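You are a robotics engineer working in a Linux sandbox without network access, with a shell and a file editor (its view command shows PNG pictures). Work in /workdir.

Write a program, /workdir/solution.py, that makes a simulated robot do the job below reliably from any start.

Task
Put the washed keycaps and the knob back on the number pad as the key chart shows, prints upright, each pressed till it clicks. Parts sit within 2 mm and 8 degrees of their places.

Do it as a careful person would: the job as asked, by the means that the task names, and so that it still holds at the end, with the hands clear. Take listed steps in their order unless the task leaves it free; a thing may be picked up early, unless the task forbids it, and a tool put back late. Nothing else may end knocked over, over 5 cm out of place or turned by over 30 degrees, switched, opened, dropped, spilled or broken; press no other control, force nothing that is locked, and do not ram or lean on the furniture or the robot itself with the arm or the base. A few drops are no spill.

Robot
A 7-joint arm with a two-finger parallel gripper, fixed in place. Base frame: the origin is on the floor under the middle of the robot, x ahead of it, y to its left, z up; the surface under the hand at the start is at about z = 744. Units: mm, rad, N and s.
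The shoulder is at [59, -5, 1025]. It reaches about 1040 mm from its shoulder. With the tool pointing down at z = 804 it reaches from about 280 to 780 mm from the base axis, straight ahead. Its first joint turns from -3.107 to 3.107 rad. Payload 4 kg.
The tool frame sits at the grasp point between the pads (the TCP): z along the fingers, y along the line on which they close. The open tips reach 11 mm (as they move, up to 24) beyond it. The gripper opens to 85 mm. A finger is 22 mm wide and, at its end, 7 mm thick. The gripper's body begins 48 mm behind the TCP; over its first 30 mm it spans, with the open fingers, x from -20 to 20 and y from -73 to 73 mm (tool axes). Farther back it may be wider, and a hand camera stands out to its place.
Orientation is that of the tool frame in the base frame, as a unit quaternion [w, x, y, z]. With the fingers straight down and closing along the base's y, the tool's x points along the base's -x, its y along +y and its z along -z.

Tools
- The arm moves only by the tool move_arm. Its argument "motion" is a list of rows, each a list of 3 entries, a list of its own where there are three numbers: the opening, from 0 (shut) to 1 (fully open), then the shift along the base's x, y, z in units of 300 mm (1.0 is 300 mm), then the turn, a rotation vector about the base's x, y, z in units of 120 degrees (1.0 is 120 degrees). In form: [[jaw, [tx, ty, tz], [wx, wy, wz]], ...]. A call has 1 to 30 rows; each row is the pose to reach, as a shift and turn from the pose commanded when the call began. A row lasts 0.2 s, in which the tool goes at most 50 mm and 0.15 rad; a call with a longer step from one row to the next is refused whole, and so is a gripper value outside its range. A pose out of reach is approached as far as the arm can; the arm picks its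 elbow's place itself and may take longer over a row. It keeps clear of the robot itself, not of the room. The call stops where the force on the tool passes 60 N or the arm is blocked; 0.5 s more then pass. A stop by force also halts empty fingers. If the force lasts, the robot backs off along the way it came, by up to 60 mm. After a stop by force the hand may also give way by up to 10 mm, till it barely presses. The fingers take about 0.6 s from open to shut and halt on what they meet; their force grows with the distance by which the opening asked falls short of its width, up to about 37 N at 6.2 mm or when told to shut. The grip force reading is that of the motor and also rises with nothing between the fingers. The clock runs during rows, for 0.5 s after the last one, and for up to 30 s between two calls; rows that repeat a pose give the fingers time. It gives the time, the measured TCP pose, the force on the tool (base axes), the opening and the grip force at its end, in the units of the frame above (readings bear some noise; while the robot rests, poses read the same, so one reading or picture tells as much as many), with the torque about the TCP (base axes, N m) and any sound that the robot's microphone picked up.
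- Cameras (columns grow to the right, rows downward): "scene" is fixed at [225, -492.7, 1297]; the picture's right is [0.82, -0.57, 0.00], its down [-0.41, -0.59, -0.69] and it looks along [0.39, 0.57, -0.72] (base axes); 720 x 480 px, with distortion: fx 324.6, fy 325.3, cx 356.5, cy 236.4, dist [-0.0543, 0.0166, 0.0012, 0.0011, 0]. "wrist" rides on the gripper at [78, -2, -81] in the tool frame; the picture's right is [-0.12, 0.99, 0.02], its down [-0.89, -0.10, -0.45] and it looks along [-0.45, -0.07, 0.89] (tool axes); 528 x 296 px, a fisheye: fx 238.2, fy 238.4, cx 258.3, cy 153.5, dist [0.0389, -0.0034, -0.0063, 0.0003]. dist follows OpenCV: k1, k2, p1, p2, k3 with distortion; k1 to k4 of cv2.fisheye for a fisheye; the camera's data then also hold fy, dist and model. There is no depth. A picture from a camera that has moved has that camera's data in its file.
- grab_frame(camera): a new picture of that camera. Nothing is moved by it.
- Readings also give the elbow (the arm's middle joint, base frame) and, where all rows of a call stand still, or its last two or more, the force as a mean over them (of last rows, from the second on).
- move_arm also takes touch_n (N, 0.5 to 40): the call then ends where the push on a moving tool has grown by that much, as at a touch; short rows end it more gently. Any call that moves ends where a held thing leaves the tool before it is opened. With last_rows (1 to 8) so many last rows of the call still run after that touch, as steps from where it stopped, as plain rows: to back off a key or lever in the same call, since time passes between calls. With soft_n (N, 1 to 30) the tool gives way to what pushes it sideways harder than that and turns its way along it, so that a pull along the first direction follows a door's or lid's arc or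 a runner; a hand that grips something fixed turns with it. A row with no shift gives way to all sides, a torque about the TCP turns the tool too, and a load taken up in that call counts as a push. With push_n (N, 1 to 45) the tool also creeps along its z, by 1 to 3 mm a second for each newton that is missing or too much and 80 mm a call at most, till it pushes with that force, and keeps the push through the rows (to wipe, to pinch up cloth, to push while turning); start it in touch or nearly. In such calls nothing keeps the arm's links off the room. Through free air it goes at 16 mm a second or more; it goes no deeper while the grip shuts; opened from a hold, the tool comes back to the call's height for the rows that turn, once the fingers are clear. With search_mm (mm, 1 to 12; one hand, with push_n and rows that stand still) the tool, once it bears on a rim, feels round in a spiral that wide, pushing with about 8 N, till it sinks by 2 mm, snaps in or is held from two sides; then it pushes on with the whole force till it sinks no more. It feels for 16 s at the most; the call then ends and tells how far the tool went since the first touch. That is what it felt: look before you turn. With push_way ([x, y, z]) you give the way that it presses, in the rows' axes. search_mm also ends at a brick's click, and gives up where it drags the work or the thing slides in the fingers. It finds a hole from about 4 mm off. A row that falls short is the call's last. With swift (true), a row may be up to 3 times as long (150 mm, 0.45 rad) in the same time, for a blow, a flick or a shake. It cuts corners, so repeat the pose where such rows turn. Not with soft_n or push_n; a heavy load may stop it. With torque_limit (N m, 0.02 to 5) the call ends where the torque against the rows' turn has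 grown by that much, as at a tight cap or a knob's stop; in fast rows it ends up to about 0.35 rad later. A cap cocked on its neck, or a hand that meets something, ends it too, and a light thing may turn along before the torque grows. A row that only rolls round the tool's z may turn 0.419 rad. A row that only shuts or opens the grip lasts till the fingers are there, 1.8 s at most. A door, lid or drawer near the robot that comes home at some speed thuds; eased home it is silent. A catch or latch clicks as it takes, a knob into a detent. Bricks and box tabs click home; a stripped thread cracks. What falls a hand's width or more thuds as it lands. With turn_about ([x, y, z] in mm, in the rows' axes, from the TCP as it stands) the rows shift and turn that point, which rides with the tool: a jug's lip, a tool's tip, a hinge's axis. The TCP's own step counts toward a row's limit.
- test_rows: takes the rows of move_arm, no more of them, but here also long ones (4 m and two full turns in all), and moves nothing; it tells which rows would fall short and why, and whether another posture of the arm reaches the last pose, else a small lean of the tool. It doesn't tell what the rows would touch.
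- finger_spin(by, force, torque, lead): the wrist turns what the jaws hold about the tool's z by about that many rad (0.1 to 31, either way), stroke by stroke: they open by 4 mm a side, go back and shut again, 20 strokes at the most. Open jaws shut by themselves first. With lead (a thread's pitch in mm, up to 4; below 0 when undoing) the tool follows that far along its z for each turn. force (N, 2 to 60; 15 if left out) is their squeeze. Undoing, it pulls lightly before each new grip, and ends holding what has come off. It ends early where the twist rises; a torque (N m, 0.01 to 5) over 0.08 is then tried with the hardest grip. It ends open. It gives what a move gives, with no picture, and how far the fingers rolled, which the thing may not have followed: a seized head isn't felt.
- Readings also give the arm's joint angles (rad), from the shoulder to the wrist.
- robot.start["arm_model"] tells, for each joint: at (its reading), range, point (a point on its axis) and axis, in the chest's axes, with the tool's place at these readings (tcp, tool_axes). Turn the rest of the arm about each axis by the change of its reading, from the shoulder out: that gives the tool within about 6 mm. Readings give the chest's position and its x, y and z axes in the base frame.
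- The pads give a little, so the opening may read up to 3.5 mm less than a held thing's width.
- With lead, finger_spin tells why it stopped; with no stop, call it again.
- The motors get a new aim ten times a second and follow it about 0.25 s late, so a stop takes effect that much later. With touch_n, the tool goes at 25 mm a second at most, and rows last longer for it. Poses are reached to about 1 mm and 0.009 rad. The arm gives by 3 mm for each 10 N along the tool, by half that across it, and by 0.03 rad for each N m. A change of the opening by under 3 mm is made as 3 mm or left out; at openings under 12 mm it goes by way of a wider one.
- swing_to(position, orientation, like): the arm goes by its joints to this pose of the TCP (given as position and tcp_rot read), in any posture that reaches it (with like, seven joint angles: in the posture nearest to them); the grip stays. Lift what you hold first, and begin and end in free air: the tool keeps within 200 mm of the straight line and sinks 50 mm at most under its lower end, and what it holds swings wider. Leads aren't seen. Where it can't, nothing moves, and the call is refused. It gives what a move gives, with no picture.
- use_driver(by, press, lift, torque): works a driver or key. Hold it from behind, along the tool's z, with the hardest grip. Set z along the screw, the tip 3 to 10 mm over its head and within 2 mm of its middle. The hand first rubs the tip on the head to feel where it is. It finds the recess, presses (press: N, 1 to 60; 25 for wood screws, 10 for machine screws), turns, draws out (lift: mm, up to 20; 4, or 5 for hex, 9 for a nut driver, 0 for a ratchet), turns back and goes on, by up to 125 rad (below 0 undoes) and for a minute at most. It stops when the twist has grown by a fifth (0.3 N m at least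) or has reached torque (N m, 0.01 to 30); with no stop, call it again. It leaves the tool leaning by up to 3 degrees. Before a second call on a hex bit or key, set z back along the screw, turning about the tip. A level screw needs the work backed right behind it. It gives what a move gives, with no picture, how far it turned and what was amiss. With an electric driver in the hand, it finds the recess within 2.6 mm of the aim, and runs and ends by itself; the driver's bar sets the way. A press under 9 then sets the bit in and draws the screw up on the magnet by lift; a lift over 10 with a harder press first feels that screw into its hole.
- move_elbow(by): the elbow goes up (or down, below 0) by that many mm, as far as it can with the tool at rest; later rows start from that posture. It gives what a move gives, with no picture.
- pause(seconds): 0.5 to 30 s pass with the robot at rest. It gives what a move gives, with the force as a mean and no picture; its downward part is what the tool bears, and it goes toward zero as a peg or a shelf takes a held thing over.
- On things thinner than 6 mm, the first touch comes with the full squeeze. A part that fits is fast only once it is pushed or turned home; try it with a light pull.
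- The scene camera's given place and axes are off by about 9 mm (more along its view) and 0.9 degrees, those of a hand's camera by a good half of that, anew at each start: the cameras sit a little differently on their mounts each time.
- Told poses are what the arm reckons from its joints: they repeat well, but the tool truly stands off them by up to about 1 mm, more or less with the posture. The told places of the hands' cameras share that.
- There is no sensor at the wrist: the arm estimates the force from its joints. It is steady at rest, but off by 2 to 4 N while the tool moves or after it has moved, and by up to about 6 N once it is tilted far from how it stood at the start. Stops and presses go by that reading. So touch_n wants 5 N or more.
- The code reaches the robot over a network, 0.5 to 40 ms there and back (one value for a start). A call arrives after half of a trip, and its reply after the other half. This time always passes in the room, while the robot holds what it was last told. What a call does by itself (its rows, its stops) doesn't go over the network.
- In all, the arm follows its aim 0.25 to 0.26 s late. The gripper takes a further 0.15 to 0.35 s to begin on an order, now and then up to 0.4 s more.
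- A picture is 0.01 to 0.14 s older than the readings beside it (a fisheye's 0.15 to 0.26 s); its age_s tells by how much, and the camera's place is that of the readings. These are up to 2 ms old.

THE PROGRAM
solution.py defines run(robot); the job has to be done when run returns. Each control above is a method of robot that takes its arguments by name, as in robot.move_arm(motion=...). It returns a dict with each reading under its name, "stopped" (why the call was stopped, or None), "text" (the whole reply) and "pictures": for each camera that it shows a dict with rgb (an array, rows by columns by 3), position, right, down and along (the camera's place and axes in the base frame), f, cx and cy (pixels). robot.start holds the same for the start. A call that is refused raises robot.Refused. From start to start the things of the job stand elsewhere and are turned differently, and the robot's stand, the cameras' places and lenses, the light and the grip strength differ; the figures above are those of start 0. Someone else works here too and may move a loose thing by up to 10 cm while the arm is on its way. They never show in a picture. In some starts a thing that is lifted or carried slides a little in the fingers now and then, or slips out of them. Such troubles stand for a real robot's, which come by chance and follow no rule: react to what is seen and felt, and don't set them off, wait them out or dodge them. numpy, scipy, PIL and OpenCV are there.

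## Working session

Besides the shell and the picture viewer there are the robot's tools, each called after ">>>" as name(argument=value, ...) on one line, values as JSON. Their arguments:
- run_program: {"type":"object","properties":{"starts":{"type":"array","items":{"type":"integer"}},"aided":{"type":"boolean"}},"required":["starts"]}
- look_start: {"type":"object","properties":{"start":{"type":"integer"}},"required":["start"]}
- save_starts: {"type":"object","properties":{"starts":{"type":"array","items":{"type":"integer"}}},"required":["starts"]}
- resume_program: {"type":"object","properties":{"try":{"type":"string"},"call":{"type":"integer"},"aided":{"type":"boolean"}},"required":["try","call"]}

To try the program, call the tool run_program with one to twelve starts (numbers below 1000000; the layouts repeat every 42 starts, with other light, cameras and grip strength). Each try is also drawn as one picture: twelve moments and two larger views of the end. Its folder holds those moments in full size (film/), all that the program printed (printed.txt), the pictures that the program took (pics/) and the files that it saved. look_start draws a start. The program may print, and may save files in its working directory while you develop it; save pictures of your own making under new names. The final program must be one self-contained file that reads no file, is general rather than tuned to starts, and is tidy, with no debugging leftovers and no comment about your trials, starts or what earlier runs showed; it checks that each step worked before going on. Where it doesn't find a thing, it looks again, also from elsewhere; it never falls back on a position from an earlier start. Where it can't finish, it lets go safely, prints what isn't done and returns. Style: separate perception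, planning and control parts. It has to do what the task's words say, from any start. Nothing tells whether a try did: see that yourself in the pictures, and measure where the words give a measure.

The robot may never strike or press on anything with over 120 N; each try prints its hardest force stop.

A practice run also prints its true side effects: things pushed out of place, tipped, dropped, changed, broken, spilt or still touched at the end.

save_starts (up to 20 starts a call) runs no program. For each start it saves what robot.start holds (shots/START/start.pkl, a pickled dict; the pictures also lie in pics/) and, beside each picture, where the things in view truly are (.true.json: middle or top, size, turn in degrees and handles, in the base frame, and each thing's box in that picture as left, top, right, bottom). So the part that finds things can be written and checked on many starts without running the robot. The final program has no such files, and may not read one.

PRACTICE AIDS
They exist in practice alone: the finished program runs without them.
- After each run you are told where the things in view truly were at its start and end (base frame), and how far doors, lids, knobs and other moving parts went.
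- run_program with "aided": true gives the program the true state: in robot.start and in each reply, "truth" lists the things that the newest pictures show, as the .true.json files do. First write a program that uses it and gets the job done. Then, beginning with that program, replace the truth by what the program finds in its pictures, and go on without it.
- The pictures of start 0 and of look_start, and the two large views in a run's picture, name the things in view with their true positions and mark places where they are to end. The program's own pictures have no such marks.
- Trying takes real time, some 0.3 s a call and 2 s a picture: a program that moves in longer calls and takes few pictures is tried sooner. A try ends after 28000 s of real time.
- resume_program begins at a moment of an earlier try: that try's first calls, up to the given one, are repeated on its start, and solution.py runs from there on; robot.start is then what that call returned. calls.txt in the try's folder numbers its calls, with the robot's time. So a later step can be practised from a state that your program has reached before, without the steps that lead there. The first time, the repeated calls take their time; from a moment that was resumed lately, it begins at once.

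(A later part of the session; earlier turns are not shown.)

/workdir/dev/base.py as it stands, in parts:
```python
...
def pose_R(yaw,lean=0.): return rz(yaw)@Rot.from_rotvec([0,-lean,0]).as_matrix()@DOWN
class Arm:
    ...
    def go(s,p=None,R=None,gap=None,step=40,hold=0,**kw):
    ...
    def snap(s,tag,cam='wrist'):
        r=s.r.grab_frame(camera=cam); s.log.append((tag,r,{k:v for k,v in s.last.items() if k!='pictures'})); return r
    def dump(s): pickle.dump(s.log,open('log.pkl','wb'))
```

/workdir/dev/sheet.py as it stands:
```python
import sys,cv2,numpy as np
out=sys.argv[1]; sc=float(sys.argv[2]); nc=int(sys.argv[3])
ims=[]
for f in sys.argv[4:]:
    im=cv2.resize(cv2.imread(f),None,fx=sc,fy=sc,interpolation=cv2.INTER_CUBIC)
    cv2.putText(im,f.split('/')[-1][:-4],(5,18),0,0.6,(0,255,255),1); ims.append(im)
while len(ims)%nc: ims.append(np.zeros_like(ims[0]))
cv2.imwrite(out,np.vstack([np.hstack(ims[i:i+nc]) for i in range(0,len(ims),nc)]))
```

>>> run_program(starts=[0], aided=true)

```text
start 0: the program ran to its end; ended at 57 s after 61 calls; force stops 0; side effects: none; picture: runs/005_start0/film.png
truly, at the start (base frame, mm): keycap middle [710.0, -282.0, 755.0], turned -46.0 degrees; keycap middle [804.0, -301.0, 755.0], turned -101.0 degrees; keycap middle [640.0, -13.0, 755.0], turned 55.0 degrees; keycap middle [715.0, -180.0, 755.0], turned -122.0 degrees; long keycap middle [762.0, -177.0, 755.0], turned 113.0 degrees; long keycap middle [638.0, -170.0, 755.0], turned -121.0 degrees; wide keycap middle [730.0, -246.0, 755.0], turned 168.0 degrees; keycap middle [696.0, 75.0, 755.0], turned -76.0 degrees; keycap middle [774.0, -5.0, 755.0], turned -145.0 degrees; keycap middle [706.0, 129.0, 755.0], turned 36.0 degrees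; keycap middle [797.0, -214.0, 755.0], turned 28.0 degrees; keycap middle [695.0, 28.0, 755.0], turned 90.0 degrees; keycap middle [784.0, 47.0, 755.0], turned -141.0 degrees; keycap middle [651.0, -306.0, 755.0], turned 180.0 degrees; keycap middle [599.0, 119.0, 755.0], turned -74.0 degrees; keycap middle [632.0, 86.0, 755.0], turned -41.0 degrees
truly, at the end (base frame, mm): keycap middle [710.0, -282.0, 755.0], turned -46.0 degrees; keycap middle [804.0, -301.0, 755.0], turned -101.0 degrees; keycap middle [640.0, -13.0, 755.0], turned 55.0 degrees; keycap middle [715.0, -180.0, 755.0], turned -122.0 degrees; long keycap middle [762.0, -177.0, 755.0], turned 113.0 degrees; long keycap middle [638.0, -170.0, 755.0], turned -121.0 degrees; wide keycap middle [730.0, -246.0, 755.0], turned 168.0 degrees; keycap middle [696.0, 75.0, 755.0], turned -76.0 degrees; keycap middle [774.0, -5.0, 755.0], turned -145.0 degrees; keycap middle [706.0, 129.0, 755.0], turned 36.0 degrees; keycap middle [797.0, -214.0, 755.0], turned 28.0 degrees; keycap middle [695.0, 28.0, 755.0], turned 90.0 degrees; keycap middle [784.0, 47.0, 755.0], turned -141.0 degrees; keycap middle [651.0, -306.0, 755.0], turned 180.0 degrees; keycap middle [599.0, 119.0, 755.0], turned -74.0 degrees; keycap middle [632.0, 86.0, 755.0], turned -41.0 degrees
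86] [0.141, 1.143, 0.764, 0.862, -0.7, 1.337, -1.927] [441.9, 47.0, 1196.0]
pad 0 26.2 None [658.6, -90.3, 831.0] [658. -90.] [-0.141, 0.716, 0.068, 1.634, -0.244, 0.459, 0.387] [333.0, -43.9, 1342.0]
pad 90 29.6 None [708.0, -129.8, 830.1] [ 708. -130.] [-0.407, 0.848, -0.311, 1.395, 0.271, 0.593, 1.606] [347.0, -130.0, 1304.0]
caps 90 31.1 None [659.4, -230.2, 799.9] [ 660. -230.] [-0.487, 1.045, -0.293, 0.984, 0.276, 1.147, 1.789] [378.1, -175.0, 1236.9]
caps 90 32.5 None [659.8, -290.0, 800.2] [ 660. -290.] [-0.553, 1.11, -0.295, 0.833, 0.278, 1.23, 1.894] [376.9, -202.1, 1212.9]
caps 90 33.8 None [660.2, -349.7, 800.2] [ 660. -350.] [-0.604, 1.203, -0.291, 0.616, 0.278, 1.347, 2.002] [378.9, -227.0, 1178.1]
caps 90 35.2 None [703.3, -349.1, 799.7] [ 720. -350.] [-0.506, 1.438, -0.274, 0.054, 0.271, 1.646, 2.059] [421.9, -206.9, 1082.1]
caps 90 36.8 None [713.0, -289.1, 799.9] [ 730. -290.] [-0.469, 1.276, -0.279, 0.442, 0.269, 1.433, 1.922] [416.1, -187.1, 1149.1]
caps 90 38.1 None [712.4, -239.0, 800.1] [ 730. -240.] [-0.428, 1.194, -0.279, 0.635, 0.267, 1.328, 1.827] [413.0, -167.1, 1182.0]
caps 90 39.8 None [742.5, -359.1, 810.5] [ 760. -360.] [-0.583, 1.288, -0.332, 0.41, 0.227, 1.274, 2.042] [393.0, -226.9, 1144.2]
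caps 90 41.3 None [752.9, -269.2, 810.0] [ 770. -270.] [-0.499, 1.159, -0.316, 0.716, 0.237, 1.094, 1.88] [395.1, -189.1, 1194.9]
caps 90 43.5 None [752.6, -58.7, 809.7] [770. -60.] [-0.206, 1.005, -0.26, 1.059, 0.262, 0.89, 1.513] [406.1, -78.1, 1252.1]
caps 90 44.8 None [752.7, 0.7, 810.3] [770.   0.] [-0.105, 0.995, -0.241, 1.075, 0.269, 0.883, 1.414] [410.1, -42.0, 1254.9]
caps 90 46.1 None [743.2, 70.7, 810.1] [760.  70.] [0.016, 0.981, -0.218, 1.105, 0.276, 0.869, 1.293] [409.1, 0.2, 1259.9]
caps 90 47.5 None [682.7, 70.9, 800.0] [700.  70.] [0.003, 0.995, -0.246, 1.087, 0.236, 1.079, 1.318] [412.1, -4.0, 1255.2]
caps 90 48.8 None [682.4, 10.8, 799.5] [700.  10.] [-0.098, 0.986, -0.253, 1.112, 0.243, 1.065, 1.408] [407.9, -40.1, 1258.1]
caps 90 50.1 None [683.0, -39.1, 800.0] [700. -40.] [-0.18, 0.991, -0.258, 1.101, 0.246, 1.072, 1.487] [404.1, -68.2, 1257.1]
caps 90 51.5 None [622.3, -58.7, 799.9] [640. -60.] [-0.25, 0.871, -0.265, 1.379, 0.257, 0.918, 1.491] [369.0, -85.0, 1297.0]
caps 90 53.0 None [612.8, 20.8, 800.3] [630.  20.] [-0.108, 0.846, -0.26, 1.431, 0.253, 0.89, 1.346] [371.9, -40.2, 1305.0]
caps 90 54.3 None [582.8, 60.6, 800.4] [600.  60.] [-0.038, 0.798, -0.257, 1.543, 0.253, 0.827, 1.255] [359.2, -16.8, 1319.9]
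```

```bash
cd /workdir && head -13 runs/005_start0/printed.txt; python3 dev/sheet.py out/a.png 1.2 3 $(ls runs/005_start0/pics/*_wrist.png | sed -n 3,14p)
```

```text
pad 150 3.2 None [734.5, -104.8, 899.5] [ 733.98 -105.  ] [-0.264, 1.105, -0.475, 0.548, 0.422, 1.541, 2.641] [420.0, -102.8, 1216.1]
pad 150 4.7 None [716.7, -95.1, 810.2] [716.66 -95.  ] [-0.291, 1.108, -0.433, 0.843, 0.407, 1.257, 2.574] [417.9, -114.1, 1214.9]
pad 90 7.2 None [708.2, -129.4, 810.3] [ 708. -130.] [-0.283, 1.077, -0.234, 0.862, 0.218, 1.223, 1.667] [413.0, -109.0, 1226.1]
pad 90 8.6 None [708.1, -130.0, 870.5] [ 708. -130.] [-0.281, 1.019, -0.243, 0.787, 0.209, 1.353, 1.679] [402.0, -104.1, 1247.1]
pad 90 9.9 None [708.7, -109.8, 804.7] [ 708. -110.] [-0.257, 1.073, -0.234, 0.887, 0.22, 1.203, 1.634] [416.1, -99.0, 1226.9]
pad 45 12.0 None [673.1, -125.7, 810.6] [ 672.64 -125.36] [-0.237, 0.969, -0.072, 1.077, 0.065, 1.098, 0.949] [396.1, -87.0, 1263.0]
pad 0 14.2 None [658.3, -89.6, 809.9] [658. -90.] [-0.094, 0.92, 0.115, 1.187, -0.101, 1.042, 0.215] [393.0, -36.8, 1278.9]
pad -45 16.3 None [672.5, -54.4, 810.1] [672.64 -54.64] [0.047, 0.951, 0.298, 1.141, -0.274, 1.089, -0.524] [404.2, 10.2, 1267.2]
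pad -90 18.4 None [707.8, -49.7, 810.0] [708. -50.] [0.101, 1.052, 0.468, 0.953, -0.431, 1.22, -1.267] [426.0, 31.0, 1231.0]
pad -90 19.8 None [708.3, -49.6, 830.3] [708. -50.] [0.215, 0.885, 0.581, 1.354, -0.663, 0.82, -1.03] [381.9, 63.9, 1288.1]
pad -135 21.9 None [721.9, -75.9, 810.1] [722.14 -75.86] [0.141, 1.143, 0.764, 0.862, -0.7, 1.337, -1.927] [441.9, 47.0, 1196.0]
pad 0 26.2 None [658.6, -90.3, 831.0] [658. -90.] [-0.141, 0.716, 0.068, 1.634, -0.244, 0.459, 0.387] [333.0, -43.9, 1342.0]
pad 90 29.6 None [708.0, -129.8, 830.1] [ 708. -130.] [-0.407, 0.848, -0.311, 1.395, 0.271, 0.593, 1.606] [347.0, -130.0, 1304.0]
```

View /workdir/out/a.png

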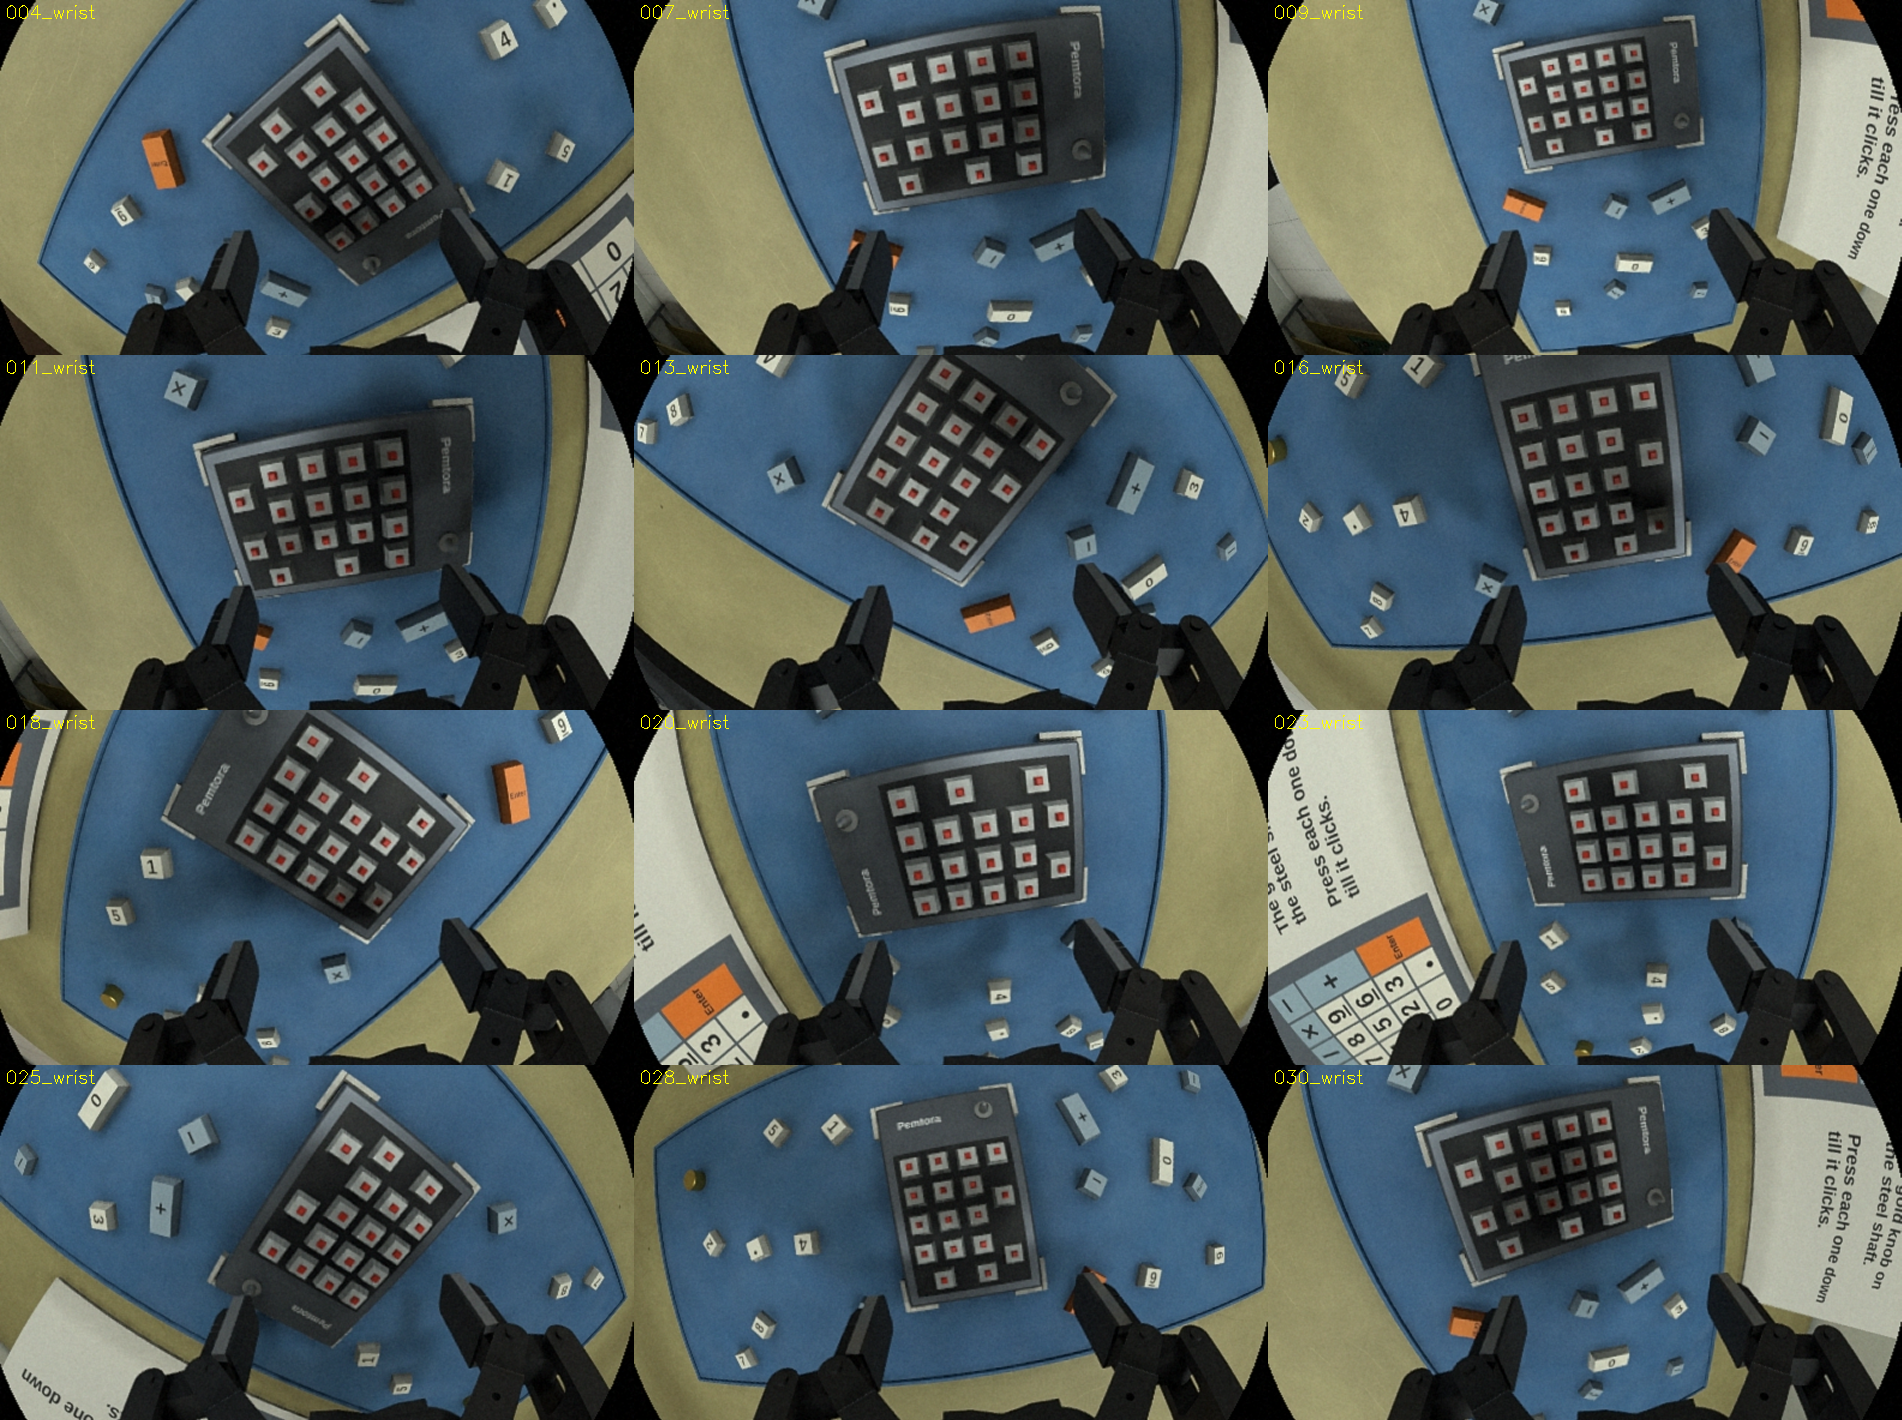

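```bash
cd /workdir && cat > dev/vis.py <<'E'
import numpy as np, cv2, pickle
from scipy.spatial.transform import Rotation as Rot
from scipy.optimize import least_squares
from scipy import ndimage as ndi
np.set_printoptions(suppress=True,precision=2,linewidth=200)
def quat(q): return Rot.from_quat([q[1],q[2],q[3],q[0]]).as_matrix()
def rz(a):
    c,s=np.cos(a),np.sin(a); return np.array([[c,-s,0],[s,c,0],[0,0,1.]])
class View:
    def __init__(s,pic,fix=np.zeros(6)):
        s.rgb=pic['rgb']; s.p0=np.array(pic['position'],float)
        R=np.array([pic['right'],pic['down'],pic['along']],float).T
        u,_,v=np.linalg.svd(R); s.R0=u@v
        s.f=np.array([pic['f'],pic.get('fy',pic['f'])]); s.c=np.array([pic['cx'],pic['cy']]); s.k=np.array(pic['dist']); s.fish=pic['model']=='fisheye'
        s.fix(fix)
    def fix(s,x):
        s.p=s.p0+s.R0@x[:3]; s.R=s.R0@Rot.from_rotvec(x[3:6]).as_matrix(); return s
    def project(s,P):
        q=(np.asarray(P,float)-s.p)@s.R
        r=np.hypot(q[...,0],q[...,1])+1e-9; t=np.arctan2(r,q[...,2]); t2=t*t;k=s.k
        d=t*(1+t2*(k[0]+t2*(k[1]+t2*(k[2]+t2*k[3]))))
        return q[...,:2]*(d/r)[...,None]*s.f+s.c
    def rays(s,uv):
        m=(np.asarray(uv,float)-s.c)/s.f; d=np.linalg.norm(m,axis=-1)+1e-9; t=d.copy();k=s.k
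        for _ in range(10):
            t2=t*t; t=d/(1+t2*(k[0]+t2*(k[1]+t2*(k[2]+t2*k[3]))))
        return np.concatenate([m*(np.sin(t)/d)[...,None],np.cos(t)[...,None]],-1)@s.R.T
    def onplane(s,uv,z):
        d=s.rays(uv); return s.p+d*((z-s.p[2])/d[...,2])[...,None]
    def rect(s,c,yaw,w,h,res,img=None):
        xs=(np.arange(int(round(w/res)))+.5)*res-w/2; ys=h/2-(np.arange(int(round(h/res)))+.5)*res
        X,Y=np.meshgrid(xs,ys); P=np.stack([X,Y,0*X],-1)@rz(yaw).T+c
        uv=s.project(P).astype(np.float32)
        return cv2.remap(s.rgb if img is None else img,uv[...,0],uv[...,1],cv2.INTER_CUBIC)
KEYS={'Num':(0,0),'/':(1,0),'x':(2,0),'-':(3,0),'7':(0,1),'8':(1,1),'9':(2,1),'+':(3,1.5),'4':(0,2),'5':(1,2),'6':(2,2),'1':(0,3),'2':(1,3),'3':(2,3),'Enter':(3,3.5),'0':(.5,4),'.':(2,4)}
GRID=np.array([[c-1.5,2-r,0] for c,r in KEYS.values()])
def stems(rgb):
    f=cv2.GaussianBlur(rgb.astype(np.float32),(0,0),0.7)
    red=(f[...,0]-np.maximum(f[...,1],f[...,2]))/(f[...,0]+10)
    lab,n=ndi.label(red>0.3); out=[]
    for i,sl in enumerate(ndi.find_objects(lab)):
        m=lab==i+1; a=m.sum()
        if 5<=a<=250:
            m=ndi.binary_dilation(m); w=np.clip((red-0.15)/0.3,0,1)*m
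            y,x=ndi.center_of_mass(w); out.append((x,y))
    return np.array(out)
def padpts(x): return GRID*x[4]@rz(x[3]).T+x[:3]
E
cat > dev/ba.py <<'E'
from vis import *
L=pickle.load(open('../runs/005_start0/log.pkl','rb'))
V=[View(r['pictures']['wrist']) for t,r,l in L if t=='pad']
S=[stems(v.rgb) for v in V]
for v,s in list(zip(V,S))[:3]: print(len(s),v.onplane(s,775).mean(0))
x0=np.array([694,-88,775,np.radians(-88),19])
def match(x,fix,tol):
    obs=[]
    for v,s in zip(V,S):
        v.fix(fix); P=v.onplane(s,x[2]); M=padpts(x)
        d=np.linalg.norm(P[:,None]-M[None],axis=-1); j=d.argmin(0); ok=d.min(0)<tol
        obs.append((np.where(ok)[0],s[j[ok]]))
    return obs
z=np.r_[x0,np.zeros(6),np.zeros(3)]
F=V[0].f.copy();C=V[0].c.copy()
for it,tol in enumerate((9,5,2,2)):
    obs=match(z[:5],z[5:11],tol)
    def res(z):
        M=padpts(z[:5]); r=[]
        for v,(i,uv) in zip(V,obs):
            v.f=F*(1+z[11]); v.c=C+z[12:14]
            r.append((v.fix(z[5:11]).project(M[i])-uv).ravel())
        return np.concatenate(r+[z[11:]*(1e4 if it<3 else 0)])
    o=least_squares(res,z,loss='soft_l1',x_scale='jac'); z=o.x
    print(z[:3],np.degrees(z[3]),z[4],z[5:8],np.degrees(z[8:11]),z[11]*100,z[12:],np.std(o.fun),[len(i) for i,_ in obs])
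    if it>=2:
      res(z);M=padpts(z[:5])
      for v,(i,uv) in zip(V,obs):
        e=v.onplane(uv,z[2])-M[i]; print('  ',e.mean(0)[:2],e.std(0)[:2])
    if it==2: np.save('z5.npy',z)
E
cd dev && python3 ba.py
```

```text
17 [702.98 -80.74 775.  ]
18 [713.61 -73.   775.  ]
19 [701.03 -87.52 775.  ]
[699.18 -86.67 772.33] -87.03490297155322 18.121180364596356 [-2.67  4.81 -7.38] [ 0.37 -0.49  0.84] -3.761642090978731e-05 [ 0. -0.] 9.223679581546463 [11, 11, 9, 9, 9, 12, 12, 13, 15, 15, 17, 12, 9]
[699.71 -86.29 771.19] -86.46210789825238 18.02424527069642 [-4.19  5.39 -7.61] [0.45 0.03 0.35] 2.15956668174472e-06 [0. 0.] 0.24331120453407437 [17, 17, 17, 17, 17, 17, 17, 17, 17, 17, 17, 17, 17]
[699.71 -86.29 771.19] -86.46210789825238 18.02424527069642 [-4.19  5.39 -7.61] [0.45 0.03 0.35] 2.15956668174472e-06 [0. 0.] 0.24331120453407437 [17, 17, 17, 17, 17, 17, 17, 17, 17, 17, 17, 17, 17]
   [ 0.18 -0.22] [0.13 0.12]
   [0.14 0.23] [0.1  0.06]
   [-0.14 -0.12] [0.08 0.07]
   [ 0.16 -0.02] [0.11 0.06]
   [-0.03 -0.13] [0.07 0.07]
   [0.03 0.02] [0.08 0.1 ]
   [0.  0.1] [0.07 0.07]
   [-0.23 -0.09] [0.11 0.08]
   [ 0.14 -0.02] [0.1  0.06]
   [ 0.   -0.15] [0.09 0.11]
   [-0.08 -0.14] [0.11 0.12]
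   [-0.01  0.08] [0.06 0.08]
   [0.   0.32] [0.11 0.06]
[699.71 -86.29 771.24] -86.46136168845997 18.015072561396888 [-4.17  5.5  -7.83] [0.22 0.51 0.4 ] 0.16150348842984671 [2.02 1.13] 0.24233853673384123 [17, 17, 17, 17, 17, 17, 17, 17, 17, 17, 17, 17, 17]
   [ 0.17 -0.23] [0.12 0.11]
   [0.14 0.22] [0.1  0.05]
   [-0.13 -0.12] [0.07 0.08]
   [ 0.16 -0.01] [0.1  0.06]
   [-0.02 -0.12] [0.08 0.07]
   [0.03 0.01] [0.08 0.1 ]
   [-0.   0.1] [0.07 0.07]
   [-0.24 -0.09] [0.11 0.08]
   [ 0.14 -0.01] [0.11 0.06]
   [-0.   -0.15] [0.09 0.1 ]
   [-0.08 -0.14] [0.1  0.13]
   [-0.01  0.09] [0.06 0.07]
   [0.01 0.33] [0.1  0.05]
```

```bash
cd /workdir/dev && cat > caps1.py <<'E'
from vis import *
import json
L=pickle.load(open('../runs/005_start0/log.pkl','rb'))
z=np.load('z5.npy')
V=[View(r['pictures']['wrist'],z[5:11]) for t,r,l in L]
T=json.load(open('../shots/0/pics/000_scene.true.json'))['things']
ims=[]
for t in T:
    c=np.array(t['centre'],float); c[2]=760
    v=min(V,key=lambda v:np.linalg.norm(v.p-c)+1000*(v.project(c)[1]<25)+1000*(v.project(c)[1]>170))
    im=v.rect(c,np.radians(t['yaw']),40,40,0.16)
    cv2.line(im,(125,0),(125,20),(255,0,0));cv2.line(im,(0,125),(20,125),(255,0,0))
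    ims.append(im)
A=np.vstack([np.hstack(ims[i:i+4]) for i in range(0,16,4)])
B=V[2].rect(z[:3]+rz(z[3])@[0,12,-4],z[3],110,160,0.16)
cv2.imwrite('../out/a.png',np.hstack([A,B])[...,::-1])
E
python3 caps1.py; fc-list | head -30; find / -name "*.ttf" -o -name "*.otf" 2>/dev/null | grep -v ^/proc | head -40
```

```text
(no output)
```

View /workdir/out/a.png

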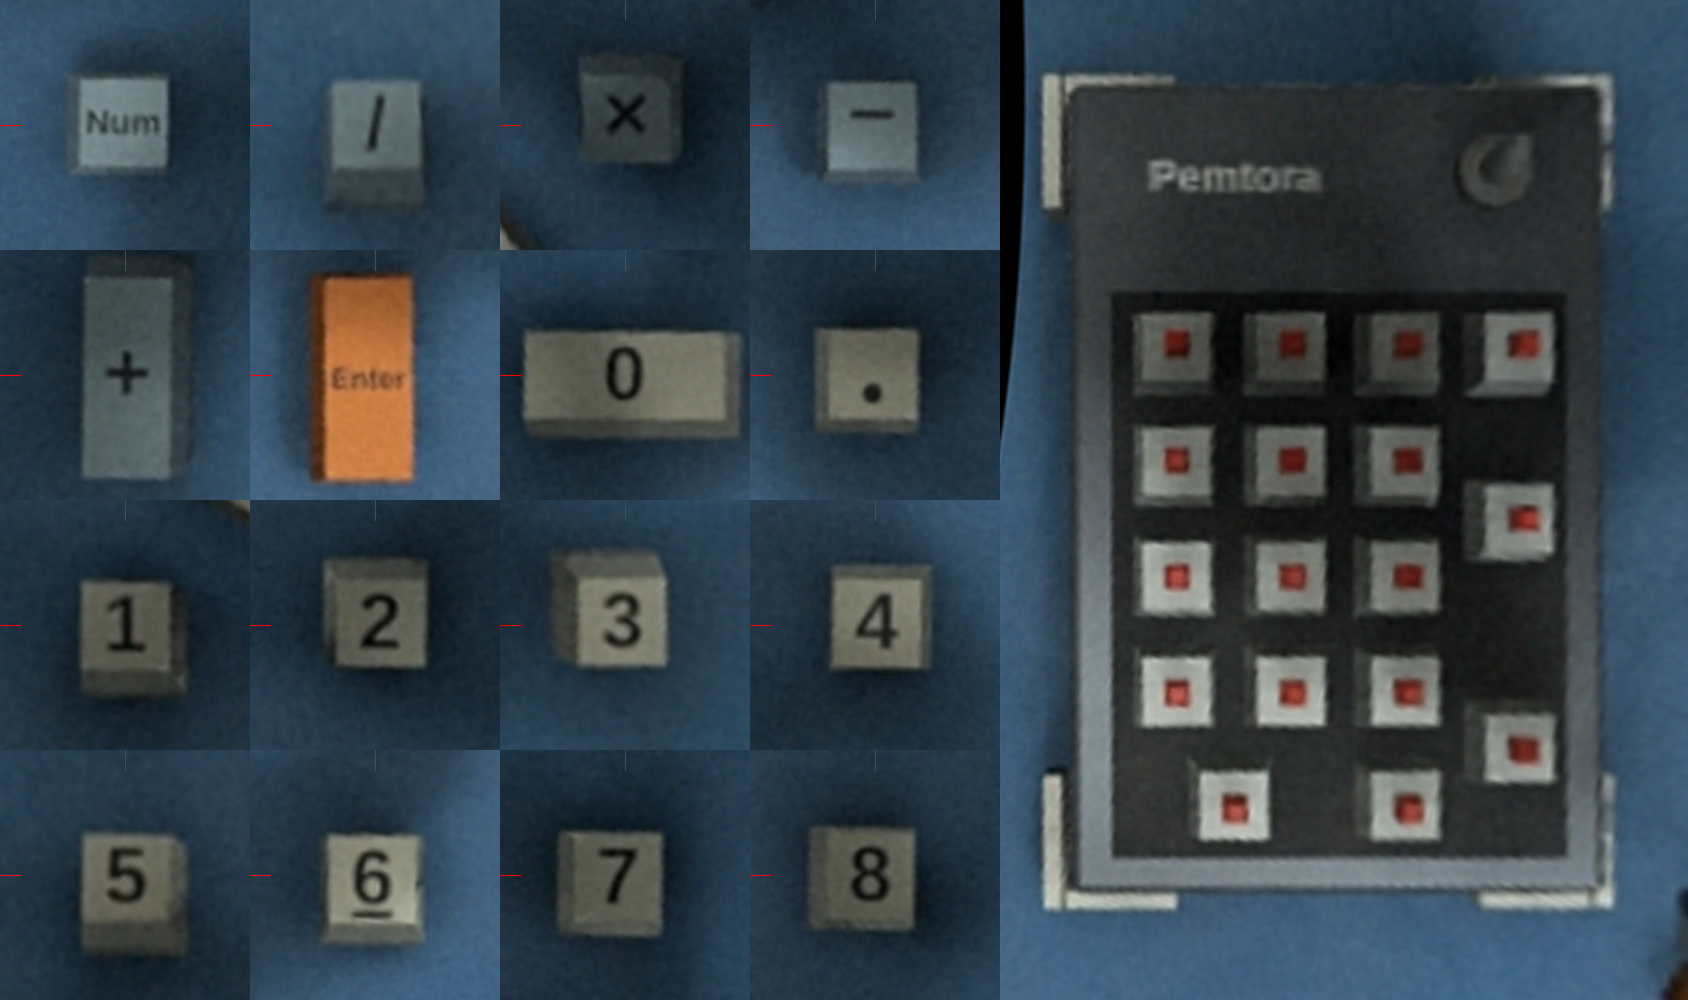

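```bash
cd /workdir && cat >> dev/base.py <<'E'
D=np.radians
def HR(h,lean=0.,lh=0.):
    ax=np.array([-np.sin(lh),np.cos(lh),0])
    return Rot.from_rotvec(-lean*ax).as_matrix()@pose_R(h-np.pi)
KEYS={'Num':(0,0),'/':(1,0),'x':(2,0),'-':(3,0),'7':(0,1),'8':(1,1),'9':(2,1),'+':(3,1.5),'4':(0,2),'5':(1,2),'6':(2,2),'1':(0,3),'2':(1,3),'3':(2,3),'Enter':(3,3.5),'0':(.5,4),'.':(2,4)}
def stem(k):
    c,r=KEYS[k]; return (np.array([699.71,-86.29,0])+rz(D(-86.46))@np.array([c-1.5,2-r,0])*18.02)[:2]
STD={'stopped','text','t','position','tcp_rot','wrist_force','wrist_torque','finger_gap','gripper_force','joint angles','elbow',"joints allow a turn about the tool's z of",'chest position','chest axes','truth','pictures','mean force'}
def show(a,tag=''):
    r=a.last
    print(tag,r['t'],'cmd',a.p,'err',np.array(r['position'])-a.p,'rot',np.degrees(Rot.from_matrix(quat(r['tcp_rot'])@a.R.T).as_rotvec()).round(1),'F',r.get('mean force',r['wrist_force']),'gap',r['finger_gap'],r['gripper_force'],r['stopped'] or '',{k:v for k,v in r.items() if k not in STD} or '')
def truth(r,c):
    t=min(r['truth'],key=lambda t:np.linalg.norm(np.array(t['centre'][:2])-c[:2])); print('   truth',t['centre'],t['yaw'],t['tilt'],t['foot_top_z'])
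E
cat dev/base.py > solution.py; cat >> solution.py <<'E'
def run(robot):
    a=Arm(robot)
    a.go([660,40,850],HR(D(90)),gap=0,hold=2); show(a)
    a.go([660,40,780],hold=2); show(a)
    for z in (777,776,775,774,773,772,771):
        a.go([660,40,z],hold=2); show(a,'mat')
    a.go([660,40,800],gap=26,hold=2)
    a.go([695,28,800],hold=2); show(a)
    for i in range(3): a.go(hold=1); show(a,'still')
    for i in range(5): a.go(a.p+[0.1,0.1,0.1],hold=1); show(a,'fine')
    for i in range(5): a.go(a.p-[0.1,0.1,0.1]); show(a,'fine')
    a.go([695,28,780],hold=2); show(a); a.snap('pre')
    a.go(gap=0); show(a,'grip'); truth(a.snap('grip'),a.p)
    a.go([695,28,820],hold=2); show(a); truth(a.snap('lift'),a.p)
    s=stem('4')
    a.go([*s,820],HR(D(93.54)),hold=2); show(a)
    a.go([*s,806],hold=2); show(a); a.snap('over')
    for z in np.arange(805,780,-1.):
        r=a.go([*s,z],hold=2); show(a,'down')
        if r['mean force'][2]>35: break
    truth(a.snap('down'),a.p)
    a.go(gap=24); show(a,'open'); truth(a.snap('open'),a.p)
    a.go([*s,820],hold=2); truth(a.snap('up'),a.p)
    a.go(gap=0)
    a.go([*s,806],hold=2)
    for z in np.arange(804,780,-1.5):
        r=a.go([*s,z],hold=2); show(a,'press')
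        if r['mean force'][2]>35: break
    truth(a.snap('down'),a.p)
    a.go([*s,820],gap=85,hold=2); truth(a.snap('up'),a.p)
    a.go([600,-90,900])
    a.dump(); print('.'*2500)
E
```

```text
(no output)
```

>>> run_program(starts=[0], aided=true)

```text
start 0: the program ran to its end; ended at 85 s after 85 calls; force stops 0; side effects: none; picture: runs/006_start0/film.png
truly, at the start (base frame, mm): keycap middle [710.0, -282.0, 755.0], turned -46.0 degrees; keycap middle [804.0, -301.0, 755.0], turned -101.0 degrees; keycap middle [640.0, -13.0, 755.0], turned 55.0 degrees; keycap middle [715.0, -180.0, 755.0], turned -122.0 degrees; long keycap middle [762.0, -177.0, 755.0], turned 113.0 degrees; long keycap middle [638.0, -170.0, 755.0], turned -121.0 degrees; wide keycap middle [730.0, -246.0, 755.0], turned 168.0 degrees; keycap middle [696.0, 75.0, 755.0], turned -76.0 degrees; keycap middle [774.0, -5.0, 755.0], turned -145.0 degrees; keycap middle [706.0, 129.0, 755.0], turned 36.0 degrees; keycap middle [797.0, -214.0, 755.0], turned 28.0 degrees; keycap middle [695.0, 28.0, 755.0], turned 90.0 degrees; keycap middle [784.0, 47.0, 755.0], turned -141.0 degrees; keycap middle [651.0, -306.0, 755.0], turned 180.0 degrees; keycap middle [599.0, 119.0, 755.0], turned -74.0 degrees; keycap middle [632.0, 86.0, 755.0], turned -41.0 degrees
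truly, at the end (base frame, mm): keycap middle [710.0, -282.0, 755.0], turned -46.0 degrees; keycap middle [804.0, -301.0, 755.0], turned -101.0 degrees; keycap middle [640.0, -13.0, 755.0], turned 55.0 degrees; keycap middle [715.0, -180.0, 755.0], turned -122.0 degrees; long keycap middle [763.0, -177.0, 755.0], turned 113.0 degrees; long keycap middle [638.0, -170.0, 755.0], turned -121.0 degrees; wide keycap middle [731.0, -246.0, 755.0], turned 168.0 degrees; keycap middle [697.0, 75.0, 755.0], turned -76.0 degrees; keycap middle [775.0, -5.0, 755.0], turned -145.0 degrees; keycap middle [707.0, 129.0, 755.0], turned 36.0 degrees; keycap middle [797.0, -214.0, 755.0], turned 28.0 degrees; keycap middle [699.0, -60.0, 775.0], turned 93.0 degrees; keycap middle [785.0, 47.0, 755.0], turned -141.0 degrees; keycap middle [652.0, -306.0, 755.0], turned 180.0 degrees; keycap middle [599.0, 119.0, 755.0], turned -74.0 degrees; keycap middle [632.0, 86.0, 755.0], turned -41.0 degrees
.........................................................................................................................................................................................................................................................................................................................................................................................................................................................................................................................................................................................................................................................................................................................................................................................................................................................................................................................................................................................................................................................................................................................................................................................................................................................................................................................................................................................................................................................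..........................................................................................................................................................................................................................................................................................................................................................................................................................................................................................................................................................................................................................................................................................................................................................................................................................................................................................................................................................................................................................................................................................................................................
```

```bash
cd /workdir && grep -v '^\.\.\.' runs/006_start0/printed.txt
```

```text
 3.3 cmd [660.  40. 850.] err [ 0.5  0.1 -0.1] rot [ 0.1  0.1 -0. ] F [0.53, 0.17, -0.96] gap 0.0 29.8  
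 4.6 cmd [660.  40. 780.] err [-0.1  0.4  0.1] rot [0.1 0.1 0.2] F [-0.27, 0.18, -1.49] gap 0.0 30.0  
mat 5.8 cmd [660.  40. 777.] err [-0.1  0.4  0. ] rot [0.1 0.1 0.2] F [-0.57, 0.29, -0.61] gap 0.0 29.5  
mat 6.9 cmd [660.  40. 776.] err [-0.1  0.4  0.2] rot [0.1 0.1 0.2] F [-0.56, -0.01, -1.03] gap 0.0 29.6  
mat 8.0 cmd [660.  40. 775.] err [0.  0.4 0.1] rot [0.1 0.1 0.2] F [-0.09, 0.64, -0.53] gap 0.0 29.8  
mat 9.1 cmd [660.  40. 774.] err [0.  0.5 0.1] rot [0.1 0.1 0.2] F [-0.96, -0.74, -1.41] gap 0.0 29.5  
mat 10.2 cmd [660.  40. 773.] err [ 0.9 -0.2  0.2] rot [0.1 0.1 0.2] F [-0.78, 0.01, 0.24] gap 0.0 29.7  
mat 11.3 cmd [660.  40. 772.] err [0.9 0.  0.3] rot [0.1 0.1 0.2] F [-0.89, 0.06, 0.6] gap 0.0 26.7  
mat 12.4 cmd [660.  40. 771.] err [0.6 0.1 1.3] rot [0.  0.  0.2] F [0.42, -0.84, 1.99] gap 0.0 29.8  
 14.7 cmd [695.  28. 800.] err [0.1 0.3 0. ] rot [0.  0.  0.2] F [0.09, -0.02, -1.51] gap 26.0 0.2  
still 15.6 cmd [695.  28. 800.] err [0.  0.4 0.1] rot [0.  0.  0.2] F [-0.38, -0.4, -1.88] gap 26.0 0.2  
still 16.5 cmd [695.  28. 800.] err [0.  0.4 0. ] rot [0.  0.  0.2] F [-0.39, -0.42, -1.87] gap 26.0 0.0  
still 17.4 cmd [695.  28. 800.] err [0.  0.4 0. ] rot [0.  0.  0.2] F [-0.38, -0.41, -1.88] gap 26.0 0.1  
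fine 18.3 cmd [695.1  28.1 800.1] err [-0.1  0.3 -0.1] rot [0.  0.  0.2] F [-0.3, -0.4, -1.8] gap 26.0 0.0  
fine 19.2 cmd [695.2  28.2 800.2] err [-0.2  0.2 -0.1] rot [0.  0.  0.2] F [-0.4, -0.4, -1.9] gap 26.0 0.1  
fine 20.1 cmd [695.3  28.3 800.3] err [-0.3  0.1 -0.3] rot [0.  0.  0.2] F [-0.4, -0.4, -1.8] gap 26.0 0.0  
fine 21.0 cmd [695.4  28.4 800.4] err [-0.4 -0.  -0.4] rot [0.  0.  0.2] F [-0.4, -0.4, -1.9] gap 26.0 0.2  
fine 22.0 cmd [695.5  28.5 800.5] err [ 0.2  0.4 -0.1] rot [0.  0.  0.2] F [0.3, -1.5, -1.9] gap 26.0 0.1  
fine 22.7 cmd [695.4  28.4 800.4] err [ 0.3  0.5 -0. ] rot [0.  0.  0.2] F [0.3, -1.6, -2.0] gap 26.0 0.0  
fine 23.4 cmd [695.3  28.3 800.3] err [0.4 0.6 0.2] rot [0.  0.  0.2] F [0.3, -1.6, -1.9] gap 26.0 0.1  
fine 24.1 cmd [695.2  28.2 800.2] err [ 0.  -0.2  0.5] rot [0.  0.  0.2] F [0.1, -0.7, -1.8] gap 26.0 0.1  
fine 24.8 cmd [695.1  28.1 800.1] err [0.1 0.1 0.6] rot [0.  0.  0.2] F [0.1, -0.6, -1.7] gap 26.0 0.0  
fine 25.5 cmd [695.  28. 800.] err [0.2 0.2 0.6] rot [0.  0.  0.2] F [0.1, -0.6, -1.8] gap 26.0 0.0  
 26.6 cmd [695.  28. 780.] err [ 0.3  0.  -0.2] rot [0.  0.  0.2] F [0.84, -0.18, -1.27] gap 26.0 0.1  
grip 27.8 cmd [695.  28. 780.] err [0.3 0.1 0.1] rot [0.  0.  0.2] F [0.76, 0.04, -1.21] gap 14.5 36.3  
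   truth [695.0, 28.0, 755.0] 90.0 0 [750.0, 761.0]
 28.9 cmd [695.  28. 820.] err [0.8 0.4 0.5] rot [ 0.  -0.2  0.2] F [0.02, -0.42, 0.4] gap 14.5 37.2  
   truth [696.0, 28.0, 796.0] 90.0 0 [790.0, 801.0]
 30.4 cmd [698.04 -59.31 820.  ] err [-0.04 -0.29  0.1 ] rot [ 0.  -0.2 -0.1] F [-0.61, -0.51, -1.62] gap 14.5 37.0  
 31.5 cmd [698.04 -59.31 806.  ] err [ 0.06  0.21 -0.2 ] rot [ 0.  -0.2 -0.1] F [0.24, 0.14, -0.03] gap 14.5 37.2  
down 32.7 cmd [698.04 -59.31 805.  ] err [ 0.26 -0.09  0.  ] rot [ 0.  -0.2 -0.1] F [0.38, -0.46, -0.04] gap 14.5 37.0  
down 33.8 cmd [698.04 -59.31 804.  ] err [0.46 0.11 0.  ] rot [ 0.  -0.2 -0.1] F [-0.78, -0.46, -0.7] gap 14.5 36.7  
down 34.9 cmd [698.04 -59.31 803.  ] err [ 0.46  0.01 -0.2 ] rot [ 0.  -0.2 -0.1] F [-0.7, -0.58, -0.72] gap 14.5 36.6  
down 36.0 cmd [698.04 -59.31 802.  ] err [ 0.26  0.01 -0.5 ] rot [ 0.  -0.2 -0.1] F [-0.25, -0.93, -0.63] gap 14.5 36.6  
down 37.1 cmd [698.04 -59.31 801.  ] err [0.26 0.11 0.1 ] rot [ 0.  -0.2 -0.1] F [-0.16, -1.03, 0.32] gap 14.5 36.8  
down 38.2 cmd [698.04 -59.31 800.  ] err [0.26 0.11 1.1 ] rot [ 0.  -0.3 -0.1] F [-0.43, -0.95, 1.92] gap 14.5 36.5  
down 39.3 cmd [698.04 -59.31 799.  ] err [0.26 0.11 2.1 ] rot [ 0.  -0.3 -0.1] F [-0.85, -0.92, 3.77] gap 14.5 36.6  
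down 40.5 cmd [698.04 -59.31 798.  ] err [0.26 0.11 3.1 ] rot [ 0.  -0.3 -0.1] F [-1.4, -0.87, 5.22] gap 14.5 36.8  
down 41.6 cmd [698.04 -59.31 797.  ] err [0.36 0.01 4.  ] rot [ 0.  -0.3 -0.1] F [-2.03, -0.85, 6.64] gap 14.5 36.5  
down 42.7 cmd [698.04 -59.31 796.  ] err [0.36 0.01 5.  ] rot [ 0.  -0.3 -0.1] F [-2.65, -0.83, 8.05] gap 14.5 37.4  
down 43.8 cmd [698.04 -59.31 795.  ] err [0.36 0.01 6.  ] rot [ 0.  -0.3 -0.1] F [-3.21, -0.8, 9.38] gap 14.5 36.7  
down 44.9 cmd [698.04 -59.31 794.  ] err [ 0.36 -0.09  7.  ] rot [ 0.  -0.3 -0.1] F [-3.83, -0.76, 10.82] gap 14.5 36.8  
down 46.0 cmd [698.04 -59.31 793.  ] err [ 0.46 -0.19  8.  ] rot [ 0.  -0.3 -0.1] F [-4.45, -0.74, 12.27] gap 14.5 36.8  
down 47.1 cmd [698.04 -59.31 792.  ] err [ 0.46 -0.29  9.  ] rot [ 0.  -0.3 -0.1] F [-5.07, -0.71, 13.71] gap 14.5 36.6  
down 48.2 cmd [698.04 -59.31 791.  ] err [ 0.46 -0.29 10.  ] rot [-0.1 -0.6 -0.1] F [-4.64, -1.08, 14.54] gap 14.5 37.3  
down 49.4 cmd [698.04 -59.31 790.  ] err [ 0.56 -0.29 10.9 ] rot [ 0.  -0.3 -0.1] F [-6.01, -0.65, 16.38] gap 14.5 36.3  
down 50.5 cmd [698.04 -59.31 789.  ] err [ 0.46 -0.29 11.9 ] rot [ 0.  -0.5 -0.1] F [-5.8, -1.01, 17.43] gap 14.5 36.8  
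down 51.6 cmd [698.04 -59.31 788.  ] err [ 0.56 -0.29 12.9 ] rot [ 0.  -0.5 -0.1] F [-6.2, -1.02, 18.77] gap 14.5 36.7  
down 52.7 cmd [698.04 -59.31 787.  ] err [ 0.56 -0.29 13.9 ] rot [ 0.  -0.5 -0.1] F [-6.81, -1.0, 20.14] gap 14.5 37.2  
down 53.8 cmd [698.04 -59.31 786.  ] err [ 0.66 -0.29 14.9 ] rot [ 0.  -0.5 -0.1] F [-7.43, -0.96, 21.6] gap 14.5 37.1  
down 54.9 cmd [698.04 -59.31 785.  ] err [ 0.66 -0.29 15.9 ] rot [ 0.  -0.5 -0.1] F [-7.95, -0.93, 22.83] gap 14.5 37.0  
down 56.0 cmd [698.04 -59.31 784.  ] err [ 0.76 -0.29 16.8 ] rot [ 0.  -0.5 -0.1] F [-8.6, -0.91, 24.3] gap 14.5 36.7  
down 57.1 cmd [698.04 -59.31 783.  ] err [ 0.76 -0.29 17.8 ] rot [ 0.  -0.5 -0.1] F [-9.21, -0.86, 25.76] gap 14.5 36.7  
down 58.3 cmd [698.04 -59.31 782.  ] err [ 0.76 -0.39 18.6 ] rot [ 0.  -0.5 -0.1] F [-9.73, -0.84, 27.0] gap 14.5 36.7  
down 59.4 cmd [698.04 -59.31 781.  ] err [ 0.76 -0.39 19.6 ] rot [ 0.  -0.5 -0.1] F [-9.79, -0.84, 27.38] gap 14.5 37.6  
   truth [699.0, -60.0, 776.0] 93.0 0 [771.0, 781.0]
open 61.3 cmd [698.04 -59.31 781.  ] err [ 0.66 -0.39 19.7 ] rot [ 0.  -0.5 -0.1] F [0.36, -0.26, -0.82] gap 23.9 0.0  
   truth [699.0, -60.0, 776.0] 93.0 0 [771.0, 781.0]
   truth [699.0, -60.0, 776.0] 93.0 0 [771.0, 781.0]
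press 65.8 cmd [698.04 -59.31 804.  ] err [-0.34  0.01  0.2 ] rot [ 0.2 -0.1 -0.1] F [-0.71, 0.02, -1.2] gap 0.0 28.0  
press 66.9 cmd [698.04 -59.31 802.5 ] err [0.96 0.01 1.4 ] rot [ 0.2 -0.2 -0.1] F [-1.02, -0.24, 1.55] gap 0.0 27.0  
press 68.0 cmd [698.04 -59.31 801.  ] err [0.86 0.11 2.8 ] rot [ 0.3 -0.2 -0.2] F [-1.08, -0.54, 3.44] gap 0.0 27.2  
press 69.2 cmd [698.04 -59.31 799.5 ] err [0.96 0.21 4.3 ] rot [ 0.2 -0.3 -0.1] F [-1.67, -0.49, 4.83] gap 0.0 26.9  
press 70.3 cmd [698.04 -59.31 798.  ] err [1.06 0.11 5.7 ] rot [ 0.3 -0.2 -0.1] F [-3.52, 0.01, 6.74] gap 0.0 26.7  
press 71.4 cmd [698.04 -59.31 796.5 ] err [0.96 0.21 7.1 ] rot [ 0.1 -0.4 -0.1] F [-3.65, -0.41, 9.08] gap 0.0 26.9  
press 72.5 cmd [698.04 -59.31 795.  ] err [1.06 0.21 8.6 ] rot [ 0.1 -0.4 -0.1] F [-4.21, -0.37, 10.54] gap 0.0 26.7  
press 73.6 cmd [698.04 -59.31 793.5 ] err [ 1.06  0.21 10.  ] rot [ 0.1 -0.4 -0.1] F [-5.44, -0.32, 13.22] gap 0.0 26.8  
press 74.7 cmd [698.04 -59.31 792.  ] err [ 1.16  0.21 11.5 ] rot [ 0.1 -0.4 -0.3] F [-6.09, -0.29, 14.75] gap 0.0 27.2  
press 75.8 cmd [698.04 -59.31 790.5 ] err [ 1.16  0.01 12.9 ] rot [ 0.2 -0.5 -0.1] F [-6.72, 0.3, 17.23] gap 0.0 26.6  
press 77.0 cmd [698.04 -59.31 789.  ] err [ 1.16 -0.19 14.5 ] rot [ 0.2 -0.5 -0.1] F [-7.85, -0.15, 18.89] gap 0.0 26.6  
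press 78.1 cmd [698.04 -59.31 787.5 ] err [ 1.36 -0.19 16.  ] rot [ 0.2 -0.5 -0.1] F [-8.51, -0.12, 20.37] gap 0.0 26.9  
press 79.2 cmd [698.04 -59.31 786.  ] err [ 1.46 -0.29 17.3 ] rot [ 0.3 -0.6 -0.1] F [-8.99, 0.57, 22.84] gap 0.0 26.8  
press 80.3 cmd [698.04 -59.31 784.5 ] err [ 1.56 -0.29 18.7 ] rot [ 0.3 -0.6 -0.1] F [-9.42, 0.72, 24.05] gap 0.0 26.8  
press 81.4 cmd [698.04 -59.31 783.  ] err [ 1.56  0.11 19.2 ] rot [ 0.3 -0.6 -0.1] F [-9.84, 1.22, 26.77] gap 0.0 27.1  {'heard': 'snap'}
press 82.5 cmd [698.04 -59.31 781.5 ] err [ 1.76  0.11 20.7 ] rot [ 0.3 -0.6 -0.1] F [-9.91, 1.28, 27.7] gap 0.0 26.6  
   truth [700.0, -60.0, 775.0] 94.0 3 [769.0, 781.0]
   truth [699.0, -60.0, 775.0] 93.0 0 [770.0, 780.0]
```

```bash
cd /workdir && sed -n 26,36p runs/006_start0/calls.txt; ls runs/006_start0/pics/*wrist.png | tr '\n' ' '; python3 - <<'E'
import pickle,cv2,numpy as np
L=pickle.load(open('runs/006_start0/log.pkl','rb'))
ims=[]
for t,r,l in L:
    im=cv2.resize(r['pictures']['wrist']['rgb'][130:240,230:350,::-1],None,fx=4,fy=4,interpolation=cv2.INTER_CUBIC); cv2.putText(im,t,(5,20),0,.7,(0,255,255)); ims.append(im)
cv2.imwrite('out/a.png',np.vstack([np.hstack(ims[i:i+3]) for i in (0,3,6)]))
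E
cat dev/base.py > solution.py; cat >> solution.py <<'E'
def run(robot):
    a=Arm(robot); a.jaw=0
    s=stem('4')
    for dx,dy in ((0,0),(0,1),(0,1.5),(0,2),(0,3),(0,5),(0,7),(0,-1),(0,-1.5),(0,-2),(0,-3),(0,-5),(1,0),(2,0),(3,0),(-1,0),(-2,0),(-3,0)):
        a.go([s[0]+dx,s[1]+dy,808],hold=1)
        a.go([s[0]+dx,s[1]+dy,799],step=2,hold=2); show(a,f'{dx} {dy}')
    a.go([*s,808],hold=1)
    a.go([*s,800.5],step=2,hold=2); show(a)
    for k in range(1,14):
        r=a.go([s[0]-0.25*2*k,s[1],800.5-2*k],hold=2); show(a,'press')
    truth(a.snap('down'),a.p)
    a.go([*s,800.5],step=4,hold=2); show(a)
    truth(a.snap('down'),a.p)
    a.go(gap=24); show(a,'open')
    a.go([*s,820],hold=2); truth(a.snap('up'),a.p)
    a.dump()
E
```

```text
26 26.6 s grab_frame
27 27.8 s move_arm
28 27.8 s grab_frame
29 28.9 s move_arm
30 28.9 s grab_frame
31 30.4 s move_arm
32 31.5 s move_arm
33 31.5 s grab_frame
34 32.7 s move_arm
35 33.8 s move_arm
36 34.9 s move_arm
runs/006_start0/pics/000_wrist.png runs/006_start0/pics/030_wrist.png runs/006_start0/pics/033_wrist.png runs/006_start0/pics/035_wrist.png runs/006_start0/pics/038_wrist.png runs/006_start0/pics/069_wrist.png runs/006_start0/pics/072_wrist.png runs/006_start0/pics/074_wrist.png runs/006_start0/pics/096_wrist.png runs/006_start0/pics/099_wrist.png 
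```

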